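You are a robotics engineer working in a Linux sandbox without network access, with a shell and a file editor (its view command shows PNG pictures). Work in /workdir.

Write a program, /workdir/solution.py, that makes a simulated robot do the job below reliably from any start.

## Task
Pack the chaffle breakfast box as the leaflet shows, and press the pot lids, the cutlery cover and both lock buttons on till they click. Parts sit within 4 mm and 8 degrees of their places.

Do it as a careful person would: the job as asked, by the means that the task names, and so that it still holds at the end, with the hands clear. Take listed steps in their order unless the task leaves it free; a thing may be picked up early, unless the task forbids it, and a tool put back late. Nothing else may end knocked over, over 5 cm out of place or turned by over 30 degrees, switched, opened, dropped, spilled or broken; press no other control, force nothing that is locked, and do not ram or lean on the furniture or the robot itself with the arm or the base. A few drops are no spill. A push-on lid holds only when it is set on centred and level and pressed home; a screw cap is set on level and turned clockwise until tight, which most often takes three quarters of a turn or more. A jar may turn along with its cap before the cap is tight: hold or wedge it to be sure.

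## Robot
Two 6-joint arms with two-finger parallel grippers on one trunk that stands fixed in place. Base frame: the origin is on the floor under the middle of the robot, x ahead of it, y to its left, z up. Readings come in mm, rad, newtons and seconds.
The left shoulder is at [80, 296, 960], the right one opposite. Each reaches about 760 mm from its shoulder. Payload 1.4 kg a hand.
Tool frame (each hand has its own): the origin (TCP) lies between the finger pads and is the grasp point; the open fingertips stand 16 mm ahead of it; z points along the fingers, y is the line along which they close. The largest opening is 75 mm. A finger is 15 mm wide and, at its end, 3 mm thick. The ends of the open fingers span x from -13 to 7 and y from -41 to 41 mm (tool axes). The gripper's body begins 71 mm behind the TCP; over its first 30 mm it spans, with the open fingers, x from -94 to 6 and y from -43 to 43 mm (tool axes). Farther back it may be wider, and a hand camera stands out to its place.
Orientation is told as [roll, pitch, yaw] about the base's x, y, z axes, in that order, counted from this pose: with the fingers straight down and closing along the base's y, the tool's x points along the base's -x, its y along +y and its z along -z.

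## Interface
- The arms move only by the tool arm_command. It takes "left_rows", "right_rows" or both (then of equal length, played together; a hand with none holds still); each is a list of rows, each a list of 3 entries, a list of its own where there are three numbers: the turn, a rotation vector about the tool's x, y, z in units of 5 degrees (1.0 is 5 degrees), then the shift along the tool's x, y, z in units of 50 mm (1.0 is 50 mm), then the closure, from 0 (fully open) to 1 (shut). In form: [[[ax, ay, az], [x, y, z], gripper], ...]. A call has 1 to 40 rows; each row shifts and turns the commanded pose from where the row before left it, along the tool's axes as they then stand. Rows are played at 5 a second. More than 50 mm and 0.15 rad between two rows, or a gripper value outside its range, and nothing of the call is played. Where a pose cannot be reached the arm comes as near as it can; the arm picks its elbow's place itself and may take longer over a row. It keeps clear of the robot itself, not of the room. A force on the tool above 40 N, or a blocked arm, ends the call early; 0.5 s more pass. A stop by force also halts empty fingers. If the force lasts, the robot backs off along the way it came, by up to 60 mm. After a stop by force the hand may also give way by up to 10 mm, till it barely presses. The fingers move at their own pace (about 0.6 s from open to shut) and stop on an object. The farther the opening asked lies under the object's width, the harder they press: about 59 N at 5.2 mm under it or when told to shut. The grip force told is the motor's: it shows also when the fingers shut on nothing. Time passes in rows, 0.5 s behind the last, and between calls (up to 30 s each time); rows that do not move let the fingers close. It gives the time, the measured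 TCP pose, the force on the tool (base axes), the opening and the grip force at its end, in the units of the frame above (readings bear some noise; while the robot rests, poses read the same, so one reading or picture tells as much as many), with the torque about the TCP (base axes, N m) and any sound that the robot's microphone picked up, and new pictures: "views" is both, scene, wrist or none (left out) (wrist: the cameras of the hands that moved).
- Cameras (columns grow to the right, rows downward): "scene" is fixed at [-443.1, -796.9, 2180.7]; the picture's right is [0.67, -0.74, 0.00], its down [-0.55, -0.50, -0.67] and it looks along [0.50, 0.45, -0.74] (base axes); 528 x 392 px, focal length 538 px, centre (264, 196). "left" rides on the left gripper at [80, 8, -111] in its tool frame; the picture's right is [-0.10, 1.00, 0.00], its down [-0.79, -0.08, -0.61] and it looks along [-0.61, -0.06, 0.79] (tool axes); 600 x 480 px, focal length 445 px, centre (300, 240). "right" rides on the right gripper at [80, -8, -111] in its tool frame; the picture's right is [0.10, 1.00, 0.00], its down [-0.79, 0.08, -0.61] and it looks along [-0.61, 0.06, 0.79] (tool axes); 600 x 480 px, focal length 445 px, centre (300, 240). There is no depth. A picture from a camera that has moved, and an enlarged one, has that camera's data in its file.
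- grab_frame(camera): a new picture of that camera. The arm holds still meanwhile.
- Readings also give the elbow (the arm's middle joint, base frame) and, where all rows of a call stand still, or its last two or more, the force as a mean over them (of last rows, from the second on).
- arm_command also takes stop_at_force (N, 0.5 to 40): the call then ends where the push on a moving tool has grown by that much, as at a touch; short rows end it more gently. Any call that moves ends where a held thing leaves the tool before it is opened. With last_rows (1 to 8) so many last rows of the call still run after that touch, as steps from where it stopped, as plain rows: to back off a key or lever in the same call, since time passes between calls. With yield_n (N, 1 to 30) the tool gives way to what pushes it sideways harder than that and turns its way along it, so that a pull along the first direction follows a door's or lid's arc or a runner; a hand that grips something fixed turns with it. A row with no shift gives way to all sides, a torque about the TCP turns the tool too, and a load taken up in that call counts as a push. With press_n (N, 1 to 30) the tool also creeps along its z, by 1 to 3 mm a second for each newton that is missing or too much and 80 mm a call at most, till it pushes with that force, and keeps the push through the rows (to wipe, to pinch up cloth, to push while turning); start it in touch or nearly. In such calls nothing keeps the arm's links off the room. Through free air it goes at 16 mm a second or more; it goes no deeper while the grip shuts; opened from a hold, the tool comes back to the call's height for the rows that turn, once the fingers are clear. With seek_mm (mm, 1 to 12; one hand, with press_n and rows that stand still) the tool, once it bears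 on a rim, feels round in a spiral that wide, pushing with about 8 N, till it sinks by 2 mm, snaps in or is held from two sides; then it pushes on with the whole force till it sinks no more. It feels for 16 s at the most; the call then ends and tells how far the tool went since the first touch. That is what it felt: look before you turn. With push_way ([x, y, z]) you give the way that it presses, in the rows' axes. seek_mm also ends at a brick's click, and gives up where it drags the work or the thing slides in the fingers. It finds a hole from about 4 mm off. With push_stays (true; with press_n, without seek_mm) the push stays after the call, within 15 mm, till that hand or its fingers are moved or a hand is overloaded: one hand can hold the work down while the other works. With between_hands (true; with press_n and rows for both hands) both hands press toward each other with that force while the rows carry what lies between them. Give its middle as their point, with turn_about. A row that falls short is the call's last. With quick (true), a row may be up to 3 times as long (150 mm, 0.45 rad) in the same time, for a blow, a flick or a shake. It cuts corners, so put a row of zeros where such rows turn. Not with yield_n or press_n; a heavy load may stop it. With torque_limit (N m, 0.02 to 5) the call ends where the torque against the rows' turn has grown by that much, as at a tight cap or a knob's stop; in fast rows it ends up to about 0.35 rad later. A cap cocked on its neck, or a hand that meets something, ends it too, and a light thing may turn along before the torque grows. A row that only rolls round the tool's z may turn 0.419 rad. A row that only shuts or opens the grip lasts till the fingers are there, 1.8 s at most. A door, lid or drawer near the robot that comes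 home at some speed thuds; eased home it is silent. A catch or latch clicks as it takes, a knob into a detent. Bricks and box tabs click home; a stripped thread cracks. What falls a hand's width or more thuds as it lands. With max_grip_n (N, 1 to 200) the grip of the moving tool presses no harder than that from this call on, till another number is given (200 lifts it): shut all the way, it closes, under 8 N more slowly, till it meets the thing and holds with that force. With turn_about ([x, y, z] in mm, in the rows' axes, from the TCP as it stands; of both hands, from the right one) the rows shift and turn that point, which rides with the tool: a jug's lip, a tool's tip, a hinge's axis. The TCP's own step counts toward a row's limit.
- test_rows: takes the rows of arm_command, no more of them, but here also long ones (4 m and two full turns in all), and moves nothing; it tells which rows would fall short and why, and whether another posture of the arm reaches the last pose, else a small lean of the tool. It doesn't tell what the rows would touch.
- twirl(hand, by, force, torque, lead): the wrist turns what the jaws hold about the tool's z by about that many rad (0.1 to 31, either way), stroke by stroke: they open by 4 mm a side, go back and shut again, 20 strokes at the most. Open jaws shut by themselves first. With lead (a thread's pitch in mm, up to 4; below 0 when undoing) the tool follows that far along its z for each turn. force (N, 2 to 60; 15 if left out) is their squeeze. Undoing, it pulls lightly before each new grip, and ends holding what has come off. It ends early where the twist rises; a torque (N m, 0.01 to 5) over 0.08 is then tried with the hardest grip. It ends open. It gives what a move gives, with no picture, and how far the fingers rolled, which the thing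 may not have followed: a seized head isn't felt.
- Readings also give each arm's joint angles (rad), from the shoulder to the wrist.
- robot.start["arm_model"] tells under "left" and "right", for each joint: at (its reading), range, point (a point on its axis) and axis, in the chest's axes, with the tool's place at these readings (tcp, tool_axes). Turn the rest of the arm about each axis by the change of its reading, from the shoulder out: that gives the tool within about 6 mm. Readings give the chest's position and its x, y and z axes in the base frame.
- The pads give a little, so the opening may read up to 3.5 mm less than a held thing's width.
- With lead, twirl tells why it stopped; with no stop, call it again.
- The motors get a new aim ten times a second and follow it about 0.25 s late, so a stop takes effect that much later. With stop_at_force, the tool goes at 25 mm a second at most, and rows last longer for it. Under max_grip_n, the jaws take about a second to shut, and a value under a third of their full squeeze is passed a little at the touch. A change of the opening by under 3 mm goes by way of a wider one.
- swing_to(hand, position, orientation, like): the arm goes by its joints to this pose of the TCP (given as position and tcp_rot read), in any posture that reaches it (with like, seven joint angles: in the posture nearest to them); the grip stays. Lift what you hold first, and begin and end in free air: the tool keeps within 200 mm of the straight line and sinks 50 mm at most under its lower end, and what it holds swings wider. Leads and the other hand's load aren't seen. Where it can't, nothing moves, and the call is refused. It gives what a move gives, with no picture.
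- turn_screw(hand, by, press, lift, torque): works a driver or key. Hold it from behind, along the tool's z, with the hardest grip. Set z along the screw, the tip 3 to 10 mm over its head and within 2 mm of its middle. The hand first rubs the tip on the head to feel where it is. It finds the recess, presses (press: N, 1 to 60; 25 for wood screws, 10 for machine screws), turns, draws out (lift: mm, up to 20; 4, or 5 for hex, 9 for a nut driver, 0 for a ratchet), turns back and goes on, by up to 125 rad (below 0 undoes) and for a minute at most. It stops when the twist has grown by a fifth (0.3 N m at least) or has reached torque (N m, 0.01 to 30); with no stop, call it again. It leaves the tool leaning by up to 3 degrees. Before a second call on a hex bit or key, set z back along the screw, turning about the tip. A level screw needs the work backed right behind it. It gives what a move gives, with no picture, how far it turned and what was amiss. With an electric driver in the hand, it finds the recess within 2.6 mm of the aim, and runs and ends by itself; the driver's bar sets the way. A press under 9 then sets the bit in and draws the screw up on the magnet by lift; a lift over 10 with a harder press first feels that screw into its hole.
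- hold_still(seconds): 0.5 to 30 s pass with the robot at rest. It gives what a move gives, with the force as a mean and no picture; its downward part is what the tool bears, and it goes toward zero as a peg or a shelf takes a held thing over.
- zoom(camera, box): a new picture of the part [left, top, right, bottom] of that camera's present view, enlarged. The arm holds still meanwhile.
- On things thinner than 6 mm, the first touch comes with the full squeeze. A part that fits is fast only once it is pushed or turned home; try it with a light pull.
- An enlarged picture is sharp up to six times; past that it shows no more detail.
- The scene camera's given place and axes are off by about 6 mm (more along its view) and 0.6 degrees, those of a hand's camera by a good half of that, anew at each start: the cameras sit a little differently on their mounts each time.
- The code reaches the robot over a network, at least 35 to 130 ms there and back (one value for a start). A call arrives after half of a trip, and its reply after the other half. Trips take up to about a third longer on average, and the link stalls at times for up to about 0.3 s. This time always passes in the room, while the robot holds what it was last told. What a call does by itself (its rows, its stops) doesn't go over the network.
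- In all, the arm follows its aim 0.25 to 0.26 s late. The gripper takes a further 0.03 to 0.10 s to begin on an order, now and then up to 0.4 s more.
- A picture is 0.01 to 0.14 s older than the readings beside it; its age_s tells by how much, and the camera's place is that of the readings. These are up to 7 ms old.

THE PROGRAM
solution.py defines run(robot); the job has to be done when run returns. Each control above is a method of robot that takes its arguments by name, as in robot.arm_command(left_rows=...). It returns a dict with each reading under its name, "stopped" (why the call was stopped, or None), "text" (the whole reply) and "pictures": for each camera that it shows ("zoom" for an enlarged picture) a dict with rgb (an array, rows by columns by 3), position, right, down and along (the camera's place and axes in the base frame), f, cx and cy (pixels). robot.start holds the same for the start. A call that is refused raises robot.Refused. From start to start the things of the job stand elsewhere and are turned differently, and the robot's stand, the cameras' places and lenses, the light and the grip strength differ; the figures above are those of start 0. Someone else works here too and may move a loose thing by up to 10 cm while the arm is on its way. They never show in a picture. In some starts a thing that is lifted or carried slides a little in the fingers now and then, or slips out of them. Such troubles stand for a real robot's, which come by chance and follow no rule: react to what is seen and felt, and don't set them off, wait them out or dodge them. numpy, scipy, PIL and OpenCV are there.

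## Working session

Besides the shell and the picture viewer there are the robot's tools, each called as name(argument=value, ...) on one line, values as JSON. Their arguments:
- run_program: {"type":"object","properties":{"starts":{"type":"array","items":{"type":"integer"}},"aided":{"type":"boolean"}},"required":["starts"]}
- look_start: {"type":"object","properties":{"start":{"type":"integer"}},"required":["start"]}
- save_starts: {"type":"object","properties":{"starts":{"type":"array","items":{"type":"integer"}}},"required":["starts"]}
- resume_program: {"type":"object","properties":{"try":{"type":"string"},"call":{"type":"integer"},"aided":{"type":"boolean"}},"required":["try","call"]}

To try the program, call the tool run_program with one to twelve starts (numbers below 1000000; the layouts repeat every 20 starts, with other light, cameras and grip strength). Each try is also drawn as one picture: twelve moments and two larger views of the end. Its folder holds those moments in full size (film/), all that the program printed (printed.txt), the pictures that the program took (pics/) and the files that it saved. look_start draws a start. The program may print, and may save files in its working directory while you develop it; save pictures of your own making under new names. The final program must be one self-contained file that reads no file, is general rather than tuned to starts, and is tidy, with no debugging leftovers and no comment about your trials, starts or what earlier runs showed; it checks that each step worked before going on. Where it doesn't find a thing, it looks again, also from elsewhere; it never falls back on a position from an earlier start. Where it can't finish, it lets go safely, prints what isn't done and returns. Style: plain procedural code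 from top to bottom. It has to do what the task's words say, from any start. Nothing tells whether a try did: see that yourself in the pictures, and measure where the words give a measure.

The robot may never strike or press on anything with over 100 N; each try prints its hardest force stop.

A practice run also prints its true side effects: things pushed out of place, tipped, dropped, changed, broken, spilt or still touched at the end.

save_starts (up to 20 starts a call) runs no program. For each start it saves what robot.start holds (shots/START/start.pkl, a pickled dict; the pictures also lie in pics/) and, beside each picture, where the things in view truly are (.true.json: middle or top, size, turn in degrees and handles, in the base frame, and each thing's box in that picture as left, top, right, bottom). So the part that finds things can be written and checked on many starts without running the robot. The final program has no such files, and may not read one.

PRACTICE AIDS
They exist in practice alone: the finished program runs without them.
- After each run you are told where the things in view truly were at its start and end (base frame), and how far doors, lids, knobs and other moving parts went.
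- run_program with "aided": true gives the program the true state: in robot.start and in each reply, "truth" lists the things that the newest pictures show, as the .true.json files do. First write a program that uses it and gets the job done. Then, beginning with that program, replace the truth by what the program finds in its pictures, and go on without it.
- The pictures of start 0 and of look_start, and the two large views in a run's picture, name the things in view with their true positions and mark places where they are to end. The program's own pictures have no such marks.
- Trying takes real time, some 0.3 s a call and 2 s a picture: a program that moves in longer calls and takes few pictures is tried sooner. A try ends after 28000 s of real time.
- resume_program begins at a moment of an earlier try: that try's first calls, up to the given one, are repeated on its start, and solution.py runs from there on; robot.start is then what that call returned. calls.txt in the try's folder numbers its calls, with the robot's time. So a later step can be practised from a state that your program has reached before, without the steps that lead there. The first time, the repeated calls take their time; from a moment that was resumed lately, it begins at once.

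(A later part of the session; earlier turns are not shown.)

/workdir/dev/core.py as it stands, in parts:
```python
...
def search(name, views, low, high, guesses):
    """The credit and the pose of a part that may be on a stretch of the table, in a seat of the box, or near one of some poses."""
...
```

```bash
cd /workdir; cat runs/034_start67/log.txt; sed -n 1,60p src/g_finding.py | grep -n "def begin" ; grep -n -A22 "^def begin" src/*.py
```

```text
   0.0 c0 p0 Traceback (most recent call last):
  File "/workdir/dev/drv.py", line 112, in main
    prepare(robot)
    ~~~~~~~^^^^^^^
  File "/workdir/dev/drv.py", line 107, in prepare
    core.begin(robot); WORLD['tag']='cal'; core.make_ready(); WORLD['tag']='work'; checkpoint(0)
    ~~~~~~~~~~^^^^^^^
  File "/workdir/dev/core.py", line 1258, in begin
    resync(hand)
    ~~~~~~^^^^^^
  File "/workdir/dev/drv.py", line 26, in g
    if pre: L(name,*pre(*a,**k)); DEPTH[0]+=1
                    ~~~^^^^^^^^
  File "/workdir/dev/drv.py", line 66, in <lambda>
    wrap('press_home',lambda p:(p['kind'],),lambda r,p:(r,)); wrap('search',None,lambda r,n,*a:(n,float(r[0]),None if r[1] is None else (apply(r[1],[KINDS[n]['middle']])[0].round(),r[1][2,:3].round(2)))); wrap('ease_off_guide',lambda p,s:()); wrap('shove',lambda p,w,s:(w.round(1),s)); wrap('resync',lambda h:(h,((ARMS[h]['aim']-ARMS[h]['q'])/DEG).round(1),sys._getframe(2).f_code.co_name))
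                                                                                                                                                                                                                                                                                                                          ~~~~~~~^^^^^^^
KeyError: 'aim'

src/f_looking.py:125:def begin(robot):
src/f_looking.py-126-    """Sets up what is known before anything has been seen, and brings both arms home."""
src/f_looking.py-127-    for known in (ARMS, WORLD, PARTS, SIGHTINGS, SPOTS):
src/f_looking.py-128-        known.clear()
src/f_looking.py-129-    for hand in SIDE:
src/f_looking.py-130-        ARMS[hand] = dict(slack=np.zeros(6), casts=[], sag=np.zeros(6), closure=0., part=None, shunned=[])
src/f_looking.py-131-        set_errors(hand, ERROR_MEANS.copy())
src/f_looking.py-132-    x = ORIGIN[0] + np.arange(MAP_SIZE[0], dtype=np.float32)
src/f_looking.py-133-    unknown = np.tile(TABLE + np.clip(100 + 2 * (x[:, None] - 620), 100, 300), MAP_SIZE[1])
src/f_looking.py-134-    WORLD.update(robot=robot, heard=0, box=dict(kind='box', pose=None, hand=None), fixtures=unknown.astype(np.float32))
src/f_looking.py-135-    PARTS.append(WORLD['box'])
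src/f_looking.py-136-    read(robot.start)
src/f_looking.py-137-    for hand in SIDE:
src/f_looking.py-138-        resync(hand)
src/f_looking.py-139-    for hand in SIDE:
src/f_looking.py-140-        travel(hand, home(hand))
src/f_looking.py-141-
```

```bash
cd /workdir; sed -i "s/((ARMS\[h\]\['aim'\]-ARMS\[h\]\['q'\])\/DEG).round(1),sys/((ARMS[h].get('aim',0)-ARMS[h]['q'])\/DEG).round(1),sys/" dev/drv.py; grep -c "get('aim',0)" dev/drv.py
```

```text
1
```

run_program(starts=[67,85,58,64,112,54,99,62])

```text
start 67: the program ran to its end; ended at 1339 s after 903 calls; force stops 0; side effects: none; picture: runs/035_start67/film.png
truly, at the start (base frame, mm): breakfast box middle [564.0, -3.0, 778.0], turned -88.0 degrees; long divider middle [631.0, 238.0, 775.0], turned -65.0 degrees; short divider middle [602.0, 225.0, 775.0], turned -65.0 degrees; short divider middle [573.0, 211.0, 775.0], turned -65.0 degrees; ice pack middle [716.0, 284.0, 766.0], turned 117.0 degrees; chaffle half middle [333.0, 170.0, 763.0], turned -95.0 degrees; chaffle half middle [346.0, 308.0, 763.0], turned -109.0 degrees; chaffle half middle [466.0, 391.0, 772.0], turned 110.0 degrees; chaffle half middle [529.0, 431.0, 763.0], turned -82.0 degrees; sausage link middle [397.0, 465.0, 759.0], turned -3.0 degrees; sausage link middle [692.0, 484.0, 750.0], turned -10.0 degrees; syrup pot middle [407.0, 12.0, 759.0], turned -124.0 degrees; cream cheese pot middle [462.0, -184.0, 759.0], turned -87.0 degrees; breakfast box lid middle [598.0, -300.0, 748.0], turned -90.0 degrees; travel fork middle [389.0, -342.0, 744.0], turned -90.0 degrees; travel spoon middle [326.0, -350.0, 744.0], turned -93.0 degrees
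truly, at the end (base frame, mm): breakfast box middle [424.0, 0.0, 778.0], turned -87.0 degrees; breakfast box lid middle [425.0, -1.0, 810.0], turned -87.0 degrees; travel spoon middle [413.0, -3.0, 811.0], turned -86.0 degrees; cutlery cover middle [425.0, -1.0, 816.0], turned -87.0 degrees; lock button middle [430.0, -123.0, 816.0], turned 118.0 degrees; lock button middle [418.0, 123.0, 815.0], turned 64.0 degrees; sausage board middle [422.0, 430.0, 744.0], turned -89.0 degrees; toast rack middle [448.0, 240.0, 751.0], turned -90.0 degrees; divider stand middle [602.0, 224.0, 752.0], turned -65.0 degrees
ended, setbacks 3 failed []

start 85: the program ran to its end; ended at 1383 s after 940 calls; force stops 0; side effects: none; picture: runs/035_start85/film.png
truly, at the start (base frame, mm): breakfast box middle [584.0, -93.0, 778.0], turned -84.0 degrees; long divider middle [708.0, 158.0, 775.0], turned -91.0 degrees; short divider middle [676.0, 158.0, 775.0], turned -91.0 degrees; short divider middle [644.0, 159.0, 775.0], turned -91.0 degrees; ice pack middle [606.0, 343.0, 766.0], turned 87.0 degrees; chaffle half middle [317.0, 174.0, 763.0], turned -92.0 degrees; chaffle half middle [579.0, 121.0, 763.0], turned 120.0 degrees; chaffle half middle [422.0, 209.0, 749.0], turned -29.0 degrees; chaffle half middle [534.0, 355.0, 763.0], turned 128.0 degrees; sausage link middle [690.0, 373.0, 750.0], turned -33.0 degrees; sausage link middle [340.0, 320.0, 750.0], turned 34.0 degrees; syrup pot middle [400.0, -28.0, 759.0], turned 178.0 degrees; cream cheese pot middle [401.0, -87.0, 759.0], turned 97.0 degrees; breakfast box lid middle [595.0, -403.0, 748.0], turned -89.0 degrees; travel fork middle [394.0, -466.0, 744.0], turned -83.0 degrees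; travel spoon middle [333.0, -470.0, 744.0], turned 103.0 degrees
truly, at the end (base frame, mm): breakfast box middle [426.0, -55.0, 778.0], turned -84.0 degrees; breakfast box lid middle [426.0, -54.0, 810.0], turned -84.0 degrees; travel fork middle [439.0, -53.0, 811.0], turned -84.0 degrees; travel spoon middle [416.0, -58.0, 811.0], turned -86.0 degrees; cutlery cover middle [426.0, -54.0, 816.0], turned -84.0 degrees; lock button middle [439.0, -177.0, 815.0], turned 7.0 degrees; lock button middle [413.0, 68.0, 815.0], turned -123.0 degrees; sausage board middle [438.0, 295.0, 744.0], turned -90.0 degrees; linen caddy middle [553.0, 660.0, 771.0], turned -90.0 degrees; toast rack middle [441.0, 123.0, 751.0], turned -94.0 degrees
ended, setbacks 2 failed []

start 58: the program ran to its end; ended at 1421 s after 977 calls; force stops 1, the hardest at 40 N; side effects: none; picture: runs/035_start58/film.png
truly, at the start (base frame, mm): breakfast box middle [541.0, -83.0, 778.0], turned -91.0 degrees; long divider middle [620.0, 165.0, 775.0], turned -86.0 degrees; short divider middle [589.0, 163.0, 775.0], turned -86.0 degrees; short divider middle [557.0, 161.0, 775.0], turned -86.0 degrees; chaffle half middle [459.0, 128.0, 769.0], turned -134.0 degrees; chaffle half middle [632.0, 283.0, 763.0], turned 6.0 degrees; chaffle half middle [752.0, 120.0, 763.0], turned 172.0 degrees; chaffle half middle [298.0, 282.0, 763.0], turned 104.0 degrees; sausage link middle [526.0, 353.0, 750.0], turned -117.0 degrees; sausage link middle [387.0, 379.0, 757.0], turned -39.0 degrees; syrup pot middle [353.0, -294.0, 759.0], turned -101.0 degrees; cream cheese pot middle [329.0, -149.0, 759.0], turned 103.0 degrees; breakfast box lid middle [548.0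, -400.0, 748.0], turned -90.0 degrees; travel fork middle [345.0, -483.0, 744.0], turned -88.0 degrees; travel spoon middle [295.0, -501.0, 744.0], turned -91.0 degrees; pot lid middle [395.0, -99.0, 745.0], turned -91.0 degrees
truly, at the end (base frame, mm): breakfast box middle [419.0, -64.0, 778.0], turned -91.0 degrees; breakfast box lid middle [420.0, -64.0, 810.0], turned -91.0 degrees; travel fork middle [433.0, -63.0, 811.0], turned -91.0 degrees; travel spoon middle [408.0, -62.0, 811.0], turned -91.0 degrees; cutlery cover middle [420.0, -64.0, 816.0], turned -90.0 degrees; lock button middle [420.0, 59.0, 815.0], turned 76.0 degrees; lock button middle [418.0, -187.0, 815.0], turned 129.0 degrees; sausage board middle [402.0, 311.0, 744.0], turned -72.0 degrees; toast rack middle [380.0, 151.0, 751.0], turned -86.0 degrees; linen caddy middle [503.0, 660.0, 771.0], turned -90.0 degrees; divider stand middle [556.0, 162.0, 752.0], turned -98.0 degrees
ended, setbacks 7 failed []

start 64: the program ran to its end; ended at 1220 s after 835 calls; force stops 0; side effects: none; picture: runs/035_start64/film.png
truly, at the start (base frame, mm): breakfast box middle [558.0, 10.0, 778.0], turned -90.0 degrees; long divider middle [660.0, 260.0, 775.0], turned -90.0 degrees; short divider middle [628.0, 260.0, 775.0], turned -90.0 degrees; short divider middle [596.0, 260.0, 775.0], turned -90.0 degrees; ice pack middle [808.0, 367.0, 766.0], turned -125.0 degrees; chaffle half middle [395.0, 144.0, 768.0], turned 68.0 degrees; chaffle half middle [524.0, 374.0, 763.0], turned 72.0 degrees; chaffle half middle [751.0, 248.0, 763.0], turned -61.0 degrees; chaffle half middle [492.0, 500.0, 763.0], turned 20.0 degrees; sausage link middle [341.0, 378.0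, 750.0], turned 39.0 degrees; sausage link middle [628.0, 472.0, 750.0], turned 172.0 degrees; syrup pot middle [343.0, 257.0, 759.0], turned -134.0 degrees; cream cheese pot middle [325.0, -85.0, 759.0], turned -162.0 degrees; breakfast box lid middle [598.0, -300.0, 748.0], turned -90.0 degrees; travel fork middle [399.0, -410.0, 744.0], turned -170.0 degrees; travel spoon middle [348.0, -263.0, 744.0], turned -80.0 degrees
truly, at the end (base frame, mm): breakfast box middle [449.0, -29.0, 778.0], turned -90.0 degrees; breakfast box lid middle [448.0, -29.0, 810.0], turned -90.0 degrees; travel fork middle [460.0, -29.0, 811.0], turned -89.0 degrees; travel spoon middle [437.0, -28.0, 811.0], turned -90.0 degrees; cutlery cover middle [448.0, -29.0, 816.0], turned -89.0 degrees; lock button middle [448.0, 94.0, 815.0], turned 138.0 degrees; lock button middle [450.0, -152.0, 815.0], turned -147.0 degrees; sausage board middle [438.0, 395.0, 744.0], turned -90.0 degrees; toast rack middle [455.0, 223.0, 751.0], turned -87.0 degrees; divider stand middle [588.0, 251.0, 752.0], turned -67.0 degrees
ended, setbacks 0 failed []

start 112: the program ran to its end; ended at 1658 s after 1099 calls; force stops 0; side effects: none; picture: runs/035_start112/film.png
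truly, at the start (base frame, mm): breakfast box middle [557.0, 116.0, 778.0], turned -87.0 degrees; long divider middle [662.0, 366.0, 775.0], turned -92.0 degrees; short divider middle [630.0, 367.0, 775.0], turned -92.0 degrees; short divider middle [598.0, 368.0, 775.0], turned -92.0 degrees; ice pack middle [801.0, 348.0, 766.0], turned -72.0 degrees; chaffle half middle [356.0, 458.0, 763.0], turned -109.0 degrees; chaffle half middle [327.0, 348.0, 763.0], turned 100.0 degrees; chaffle half middle [427.0, 187.0, 763.0], turned 82.0 degrees; chaffle half middle [549.0, 589.0, 763.0], turned 60.0 degrees; sausage link middle [430.0, 463.0, 759.0], turned -78.0 degrees; sausage link middle [522.0, 473.0, 750.0], turned -141.0 degrees; syrup pot middle [361.0, 220.0, 759.0], turned 162.0 degrees; cream cheese pot middle [399.0, 49.0, 759.0], turned -102.0 degrees; breakfast box lid middle [597.0, -177.0, 748.0], turned -91.0 degrees; travel fork middle [391.0, -279.0, 744.0], turned -90.0 degrees; travel spoon middle [348.0, -251.0, 744.0], turned -85.0 degrees
truly, at the end (base frame, mm): breakfast box middle [458.0, 165.0, 778.0], turned -86.0 degrees; breakfast box lid middle [459.0, 166.0, 810.0], turned -87.0 degrees; travel fork middle [472.0, 168.0, 811.0], turned -87.0 degrees; travel spoon middle [447.0, 167.0, 811.0], turned -86.0 degrees; cutlery cover middle [459.0, 166.0, 816.0], turned -87.0 degrees; lock button middle [466.0, 42.0, 815.0], turned 129.0 degrees; lock button middle [451.0, 288.0, 815.0], turned 77.0 degrees; sausage board middle [438.0, 495.0, 744.0], turned -90.0 degrees; toast rack middle [448.0, 340.0, 751.0], turned -90.0 degrees; divider stand middle [595.0, 373.0, 752.0], turned -111.0 degrees
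ended, setbacks 3 failed []

start 54: the program ran to its end; ended at 1335 s after 893 calls; force stops 0; side effects: none; picture: runs/035_start54/film.png
truly, at the start (base frame, mm): breakfast box middle [586.0, -23.0, 778.0], turned -91.0 degrees; long divider middle [713.0, 189.0, 775.0], turned -105.0 degrees; short divider middle [682.0, 197.0, 775.0], turned -105.0 degrees; short divider middle [651.0, 205.0, 775.0], turned -105.0 degrees; ice pack middle [537.0, 412.0, 766.0], turned -108.0 degrees; chaffle half middle [333.0, 405.0, 763.0], turned -97.0 degrees; chaffle half middle [744.0, 307.0, 763.0], turned 12.0 degrees; chaffle half middle [419.0, 255.0, 754.0], turned -151.0 degrees; chaffle half middle [433.0, 113.0, 768.0], turned 100.0 degrees; sausage link middle [397.0, 435.0, 754.0], turned 119.0 degrees; sausage link middle [337.0, 177.0, 750.0], turned 124.0 degrees; syrup pot middle [441.0, -3.0, 759.0], turned -172.0 degrees; cream cheese pot middle [378.0, 65.0, 759.0], turned 177.0 degrees; breakfast box lid middle [599.0, -342.0, 748.0], turned -87.0 degrees; travel fork middle [403.0, -400.0, 744.0], turned -90.0 degrees; travel spoon middle [348.0, -441.0, 744.0], turned -99.0 degrees
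truly, at the end (base frame, mm): breakfast box middle [415.0, -89.0, 778.0], turned -91.0 degrees; breakfast box lid middle [415.0, -89.0, 810.0], turned -91.0 degrees; travel fork middle [425.0, -90.0, 811.0], turned -91.0 degrees; travel spoon middle [402.0, -89.0, 811.0], turned -91.0 degrees; cutlery cover middle [415.0, -89.0, 816.0], turned -91.0 degrees; lock button middle [417.0, 34.0, 815.0], turned -169.0 degrees; lock button middle [413.0, -212.0, 815.0], turned 1.0 degrees; sausage board middle [438.0, 345.0, 744.0], turned -90.0 degrees; toast rack middle [448.0, 190.0, 751.0], turned -90.0 degrees; linen caddy middle [553.0, 710.0, 771.0], turned -90.0 degrees
ended, setbacks 1 failed []

start 99: the program ran to its end; ended at 1407 s after 945 calls; force stops 0; side effects: none; picture: runs/035_start99/film.png
truly, at the start (base frame, mm): breakfast box middle [552.0, -79.0, 778.0], turned -96.0 degrees; long divider middle [755.0, 113.0, 775.0], turned -77.0 degrees; short divider middle [724.0, 106.0, 775.0], turned -77.0 degrees; short divider middle [693.0, 99.0, 775.0], turned -77.0 degrees; ice pack middle [704.0, 275.0, 766.0], turned -130.0 degrees; chaffle half middle [438.0, 410.0, 763.0], turned -7.0 degrees; chaffle half middle [356.0, 198.0, 769.0], turned 42.0 degrees; chaffle half middle [552.0, 195.0, 763.0], turned 108.0 degrees; chaffle half middle [789.0, 364.0, 763.0], turned 115.0 degrees; sausage link middle [364.0, 335.0, 756.0], turned -44.0 degrees; sausage link middle [440.0, 234.0, 759.0], turned 86.0 degrees; syrup pot middle [375.0, -122.0, 759.0], turned 110.0 degrees; cream cheese pot middle [378.0, -15.0, 759.0], turned 81.0 degrees; breakfast box lid middle [590.0, -386.0, 748.0], turned -89.0 degrees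; travel fork middle [393.0, -435.0, 744.0], turned -90.0 degrees; travel spoon middle [348.0, -453.0, 744.0], turned -95.0 degrees
truly, at the end (base frame, mm): breakfast box middle [408.0, -39.0, 778.0], turned -97.0 degrees; breakfast box lid middle [407.0, -40.0, 810.0], turned -97.0 degrees; travel fork middle [419.0, -41.0, 811.0], turned -97.0 degrees; travel spoon middle [396.0, -38.0, 811.0], turned -97.0 degrees; cutlery cover middle [407.0, -40.0, 816.0], turned -97.0 degrees; lock button middle [394.0, -161.0, 815.0], turned -166.0 degrees; lock button middle [422.0, 83.0, 815.0], turned 81.0 degrees; sausage board middle [418.0, 277.0, 744.0], turned -93.0 degrees; toast rack middle [448.0, 140.0, 751.0], turned -90.0 degrees; linen caddy middle [553.0, 660.0, 771.0], turned -90.0 degrees
ended, setbacks 0 failed []

start 62: the program ran to its end; ended at 1291 s after 895 calls; force stops 0; side effects: none; picture: runs/035_start62/film.png
truly, at the start (base frame, mm): breakfast box middle [563.0, -110.0, 778.0], turned -90.0 degrees; long divider middle [745.0, 158.0, 775.0], turned -79.0 degrees; short divider middle [713.0, 152.0, 775.0], turned -79.0 degrees; short divider middle [682.0, 146.0, 775.0], turned -79.0 degrees; ice pack middle [675.0, 291.0, 766.0], turned 119.0 degrees; chaffle half middle [401.0, 253.0, 769.0], turned -141.0 degrees; chaffle half middle [328.0, 308.0, 763.0], turned 79.0 degrees; chaffle half middle [332.0, 146.0, 763.0], turned 100.0 degrees; chaffle half middle [753.0, 307.0, 763.0], turned 61.0 degrees; sausage link middle [485.0, 367.0, 759.0], turned 43.0 degrees; sausage link middle [506.0, 239.0, 750.0], turned 178.0 degrees; syrup pot middle [431.0, 16.0, 759.0], turned -121.0 degrees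; cream cheese pot middle [387.0, -48.0, 759.0], turned -85.0 degrees; breakfast box lid middle [598.0, -400.0, 748.0], turned -90.0 degrees; travel fork middle [370.0, -448.0, 744.0], turned -118.0 degrees; travel spoon middle [383.0, -189.0, 744.0], turned 9.0 degrees
truly, at the end (base frame, mm): breakfast box middle [413.0, -72.0, 778.0], turned -90.0 degrees; breakfast box lid middle [413.0, -72.0, 810.0], turned -90.0 degrees; travel spoon middle [402.0, -71.0, 811.0], turned -90.0 degrees; cutlery cover middle [413.0, -72.0, 816.0], turned -90.0 degrees; lock button middle [413.0, 51.0, 815.0], turned -112.0 degrees; lock button middle [413.0, -195.0, 815.0], turned -67.0 degrees; sausage board middle [453.0, 318.0, 744.0], turned -107.0 degrees; toast rack middle [448.0, 140.0, 751.0], turned -90.0 degrees; linen caddy middle [553.0, 660.0, 771.0], turned -90.0 degrees
ended, setbacks 1 failed []
```

```bash
cd /workdir; for d in runs/035_*; do echo "== $d"; grep -E "!!!|GIVING|TIME|resync|shove|ease_off|thud|nan" $d/log.txt | cut -c1-190 | grep -v " c[01] "; done
```

```text
== runs/035_start112
 324.0 c216 p59 recover !!! the short divider has shifted [28.0, 48.4]
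 433.1 c313 p73 recover !!! the short divider does not go in [2.3, 48.4]
 511.8 c362 p82 recover !!! the short divider has shifted [29.8, 17.0]
1277.1 c845 p178  resync left [ 0.1  1.8 -3.   1.7 -0.   0.6] in_step
1417.6 c944 p195  observe button snan d[ 1.6  1.  -0.9  0.1 -0.3 -0. ] warp [-0. -0.  0. -0. -0. -0.] 
== runs/035_start54
 243.4 c137 p45  observe button snan d[ 0.  -0.4 -2.  -0.3 -0.  -0. ] warp [ 0. -0. -0. -0.  0. -0.] 
 455.9 c271 p68 recover !!! the left arm cannot go straight there [31.1, 17.0]
 649.7 c403 p92 shove [-0.  -4.8  0. ] 2
 672.8 c419 p94 shove [-0.  -5.5  0. ] 4
 688.2 c433 p96 shove [-0.  -5.2  0. ] 6
 702.3 c445 p98 shove [-0.  -4.5  0. ] 9
== runs/035_start58
 179.0 c101 p38  resync right [ 0.1  2.1  0.5 -2.8 -2.9 -0.9] in_step
 182.2 c104 p38  resync right [-0.1  2.3  0.8 -2.7 -2.8 -0.9] in_step
 185.3 c107 p38  resync right [-0.1  2.3  0.9 -2.8 -2.8 -0.9] in_step
 199.1 c115 p41 recover !!! the fingers met something beside the pot lid [74.9, 68.6]
 269.4 c158 p52  resync right [-0.4  0.6  0.2 -0.7  0.1 -0.2] send
 270.1 c159 p52 recover !!! the right arm stopped: stopped in row 1 (right hand): the force on the tool passed its limit at 40 N (the readings are from after the stop); the commanded pose is
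 299.9 c182 p56  observe button snan d[ 0.1 -1.3 -0.4  0.6 -0.2  0. ] warp [-0. -0. -0.  0.  0. -0.] 
 416.0 c271 p71 recover !!! the short divider has shifted [20.1, 21.8]
 422.0 c274 p72 recover !!! the short divider has shifted [25.3, 21.8]
 822.2 c565 p123 recover !!! the fingers did not shut on the chaffle [44.3, 17.2]
 829.4 c569 p124 recover !!! the chaffle is not where it was [41.4, 17.2]
1154.4 c786 p170 resync right [ 0.1 -0.  -0.4  0.2  0.1 -0.2] send
1155.1 c787 p170 recover !!! the right arm stopped: stopped in row 4 (right hand): the held thing left the tool; the commanded pose is now the measured one [49.3, 0.0]
== runs/035_start62
 666.1 c438 p105 shove [ 0.   3.1 -0. ] 2
 686.5 c452 p107 shove [ 0.   3.1 -0. ] 4
 930.8 c633 p140 recover !!! the cheese pot is not where it was [42.9, 66.8]
== runs/035_start64
 504.9 c330 p78   resync left [-0.5  0.2  0.5  0.  -0.2  0.6] send
== runs/035_start67
 252.2 c129 p44  observe button snan d[-0.4 -0.9  0.  -0.2  0.2 -0.1] warp [ 0. -0.  0.  0. -0.  0.] 
 970.3 c660 p137  observe button snan d[ 0.3 -1.7 -0.1  0.  -0.  -0.2] warp [-0.3 -0.  -0.2 -0.  -0.   0. ] 
 970.3 c660 p137 recover !!! the button is not where it was [16.3, 34.8]
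1044.2 c705 p159  observe button snan d[-0.2  0.6 -0.   0.   0.   0.1] warp [ 0.1 -0.  -0.1  0.   0.   0. ] 
1087.2 c738 p163 recover !!! the button is not where it was [36.2, 24.0]
1279.6 c871 p190 recover !!! the cover sits askew [23.9, 61.4]
== runs/035_start85
 455.7 c299 p74 recover !!! the short divider has shifted [27.9, 21.7]
 920.2 c628 p135 recover !!! the cheese pot is not where it was [41.7, 53.5]
== runs/035_start99
 221.7 c125 p43  observe button snan d[-0.9 -0.4 -1.5 -0.3  0.4 -0. ] warp [-0.  0.  0. -0. -0.  0.] 
 310.6 c179 p51  resync left [-0.3 -0.8  2.9 -1.9 -0.3  0.3] in_step
```

```bash
cd /workdir; for d in runs/035_*; do echo "== $d"; python3 - $d <<'E'
import sys,re
last={};k=None
for l in open(sys.argv[1]+'/log.txt'):
    m=re.search(r'##### STEP (\d+)',l)
    if m: k=int(m.group(1))
    m=re.search(r'seat_error -> (.*)',l)
    if m: last[k]=re.sub(r'\s+',' ',m.group(1))
print(' | '.join('%d %s'%(k,v[v.index('['):]) for k,v in last.items()))
E
done
```

```text
== runs/035_start112
0 [ 0.8 -0.6 -0.3] 0.23 | 1 [-0.2 -1.2 0.4] 0.26 | 2 [-0. -1. 0.1] 0.55 | 3 [-0.8 0.1 -0.4] 1.97 | 4 [ 1.7 -0.2 -0. ] 0.98 | 5 [-0.5 1.5 -0.6] 0.84 | 6 [-1. 0.2 0. ] 0.71 | 7 [ 0.8 0.4 -0.5] 0.26 | 8 [ 0.6 0.3 -0.4] 0.61 | 9 [ 0.4 -0.1 -0.4] 0.26 | 10 [-0.3 0.6 -0. ] 0.38 | 11 [-0.7 1.3 -1.1] 1.74 | 14 [ 1.5 0.7 -0.1] 0.33 | 17 [0.9 0.5 0.2] 0.52 | 18 [0. 0.7 0.5] 1.09
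== runs/035_start54
0 [-0.4 -0. 0.4] 0.30 | 1 [ 0.4 -1.5 0.2] 0.24 | 2 [-0.6 0. 0.1] 0.21 | 3 [-0. 1.1 -0.3] 2.01 | 4 [-0. -0. 0.] 1.98 | 5 [ 2.1 3.7 -0.8] 0.09 | 6 [ 0.2 0.3 -0.2] 0.49 | 7 [-0.1 -0.6 -0.4] 0.14 | 8 [-0.9 -0.2 -0.4] 0.22 | 9 [-0.5 -0.2 -0.3] 0.03 | 10 [-0. -1. 0.1] 1.71 | 11 [-0.3 -0.1 -0.4] 2.06 | 14 [-0.5 0.2 -0.5] 0.21 | 17 [-1.1 0.6 0.7] 0.42 | 18 [-0.6 0.4 0.7] 0.16
== runs/035_start58
0 [-0.9 -0.1 -0.1] 0.16 | 1 [0.3 0.8 0.1] 0.16 | 2 [0.3 0.7 0.1] 0.41 | 3 [-0.8 -0.5 -0.3] 1.78 | 4 [1.1 1.2 0.1] 0.28 | 5 [ 1.2 -0.6 -0.4] 0.33 | 6 [ 1. -1.3 -0.2] 0.21 | 7 [ 0.7 -0.2 -0.3] 0.26 | 8 [-0.9 0.3 -0.4] 0.13 | 9 [ 0.4 0. -0.4] 0.72 | 10 [-0.8 1.2 0.1] 0.29 | 11 [-0.3 -0.2 -0.5] 2.01 | 14 [ 0.8 0.5 -0.2] 0.24 | 17 [1.1 0.1 0.5] 0.50 | 18 [0.1 0.5 1. ] 0.07
== runs/035_start62
0 [ 0.4 -0.3 -0.3] 0.18 | 1 [ 0.2 -1.2 -0. ] 0.22 | 2 [0.7 1.7 0. ] 0.40 | 3 [ 1.3 0.8 -0.5] 0.08 | 4 [ 1.1 0.7 -0.1] 1.48 | 5 [ 1.7 -2.2 -1.5] 0.14 | 6 [-0.3 -0.4 0.1] 0.44 | 7 [ 1.2 -0.3 0. ] 0.21 | 8 [-0.2 1. -0.1] 0.44 | 9 [ 0. -0.3 -0.4] 0.54 | 10 [-1.3 -0. -0.4] 2.25 | 11 [-0.7 -0. -0.4] 1.98 | 14 [ 0.5 -0.3 -0. ] 0.12 | 17 [0.1 0.2 0.7] 0.14 | 18 [-0.2 0.3 0.8] 0.48
== runs/035_start64
0 [-3.1 -0.1 0.2] 0.40 | 1 [-0. 0.4 0.3] 0.42 | 2 [-0.5 1.7 0.1] 0.33 | 3 [ 1.3 -0.7 -0.4] 1.94 | 4 [-0.2 -1.2 -0.1] 2.33 | 5 [ 0.7 -2. -0.7] 0.29 | 6 [ 0.9 -0.7 -0. ] 0.14 | 7 [-0.9 -0.5 -0.1] 0.12 | 8 [ 0.6 -0.4 -0.4] 0.30 | 9 [ 0.6 0.1 -0.5] 0.55 | 10 [ 0.4 -0.1 -0.5] 1.68 | 11 [ 0.6 0.6 -4.8] 2.36 | 14 [ 0. 0.6 -0.3] 0.28 | 17 [-0.5 -0.3 0.6] 0.16 | 18 [-0.2 1.1 0.7] 0.19
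== runs/035_start67
0 [-0.8 -0.4 -0.2] 0.55 | 1 [-0.6 0.6 0.3] 0.15 | 2 [-0.2 1.5 -0.2] 0.22 | 3 [ 0.8 1. -0.5] 3.90 | 4 [-0.4 1.3 0. ] 1.01 | 5 [ 1.4 0.3 -0.7] 0.19 | 6 [-1. 1.4 0.2] 0.62 | 7 [-0.3 -0. -0.2] 0.37 | 8 [-0. 0.2 -0.3] 0.70 | 9 [ 0.9 0.3 -0.6] 0.33 | 10 [-1.1 0.5 -0.3] 1.16 | 11 [ 0.6 0.4 -0.4] 2.18 | 14 [ 1.1 -0.8 -0.9] 0.25 | 15 [ -19.7 -266.4 -66.3] 0.11 | 16 [ 94.9 458.7 -66.3] 1.83 | 17 [ 0.8 -0.5 1. ] 0.62 | 18 [ 3.1 -1.6 1.1] 2.75 | 19 [-0.6 0.6 3.1] 0.95
== runs/035_start85
0 [-0.9 -0.2 0.5] 0.09 | 1 [-0.6 -0. 0.2] 0.27 | 2 [-0.7 -1.1 0.1] 0.43 | 3 [ 1.7 -0.5 0.3] 2.49 | 4 [ 0.6 -1.1 -0.4] 2.14 | 5 [ 1.4 1. -0.4] 0.35 | 6 [ 1.2 -0.4 -0.3] 0.07 | 7 [ 0.3 0.4 -0.2] 0.66 | 8 [ 0.9 -0.6 -0.5] 0.37 | 9 [ 0.3 0.4 -0.1] 0.25 | 10 [-0.8 -0.7 -0.1] 0.45 | 11 [ 0.2 0. -0.5] 0.12 | 14 [ 1.4 0. -0.3] 0.31 | 15 [-0.7 -0.7 -0.5] 1.34 | 17 [0.8 0.3 0.4] 0.19 | 18 [ 1.8 -2.3 0.7] 1.80
== runs/035_start99
0 [ 1.4 1.7 -1.5] 3.98 | 1 [-0.4 -1.2 -0. ] 0.17 | 2 [-0.1 0.7 0.1] 0.43 | 3 [-0. -0. -0.5] 2.38 | 4 [ 0.3 0.3 -0.5] 3.95 | 5 [ 2.2 -0.1 -0.2] 0.05 | 6 [-1. -0.5 -0.4] 0.45 | 7 [ 0.8 1.6 -0.4] 0.32 | 8 [-0. -0. -0.5] 0.25 | 9 [ 0.5 -0.3 -0.5] 0.87 | 10 [-0.3 0.3 -0.1] 1.09 | 11 [ 0.2 0. -0.5] 0.35 | 14 [-0.1 -1.1 -0.2] 0.15 | 15 [ 0.5 -0.7 -0.2] 0.11 | 16 [ 1. -0.8 0.9] 1.67 | 17 [-0. 0.1 0.5] 0.14 | 18 [0.3 1. 0.7] 0.25
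```

```bash
cd /workdir; ls; wc -l src/*.py; ls runs | tail -20
```

```text
ck
dev
pics
runs
shots
solution.py
src
start0
states
   156 src/a_geometry.py
   127 src/b_models.py
   258 src/c_arm.py
   228 src/d_space.py
   351 src/e_vision.py
   141 src/f_looking.py
   241 src/g_finding.py
   338 src/h_grips.py
   319 src/i_observing.py
   532 src/j_handling.py
   349 src/k_job.py
  3040 total
033_start51
033_start63
033_start65
033_start92
034_start112
034_start54
034_start58
034_start62
034_start64
034_start67
034_start85
034_start99
035_start112
035_start54
035_start58
035_start62
035_start64
035_start67
035_start85
035_start99
```

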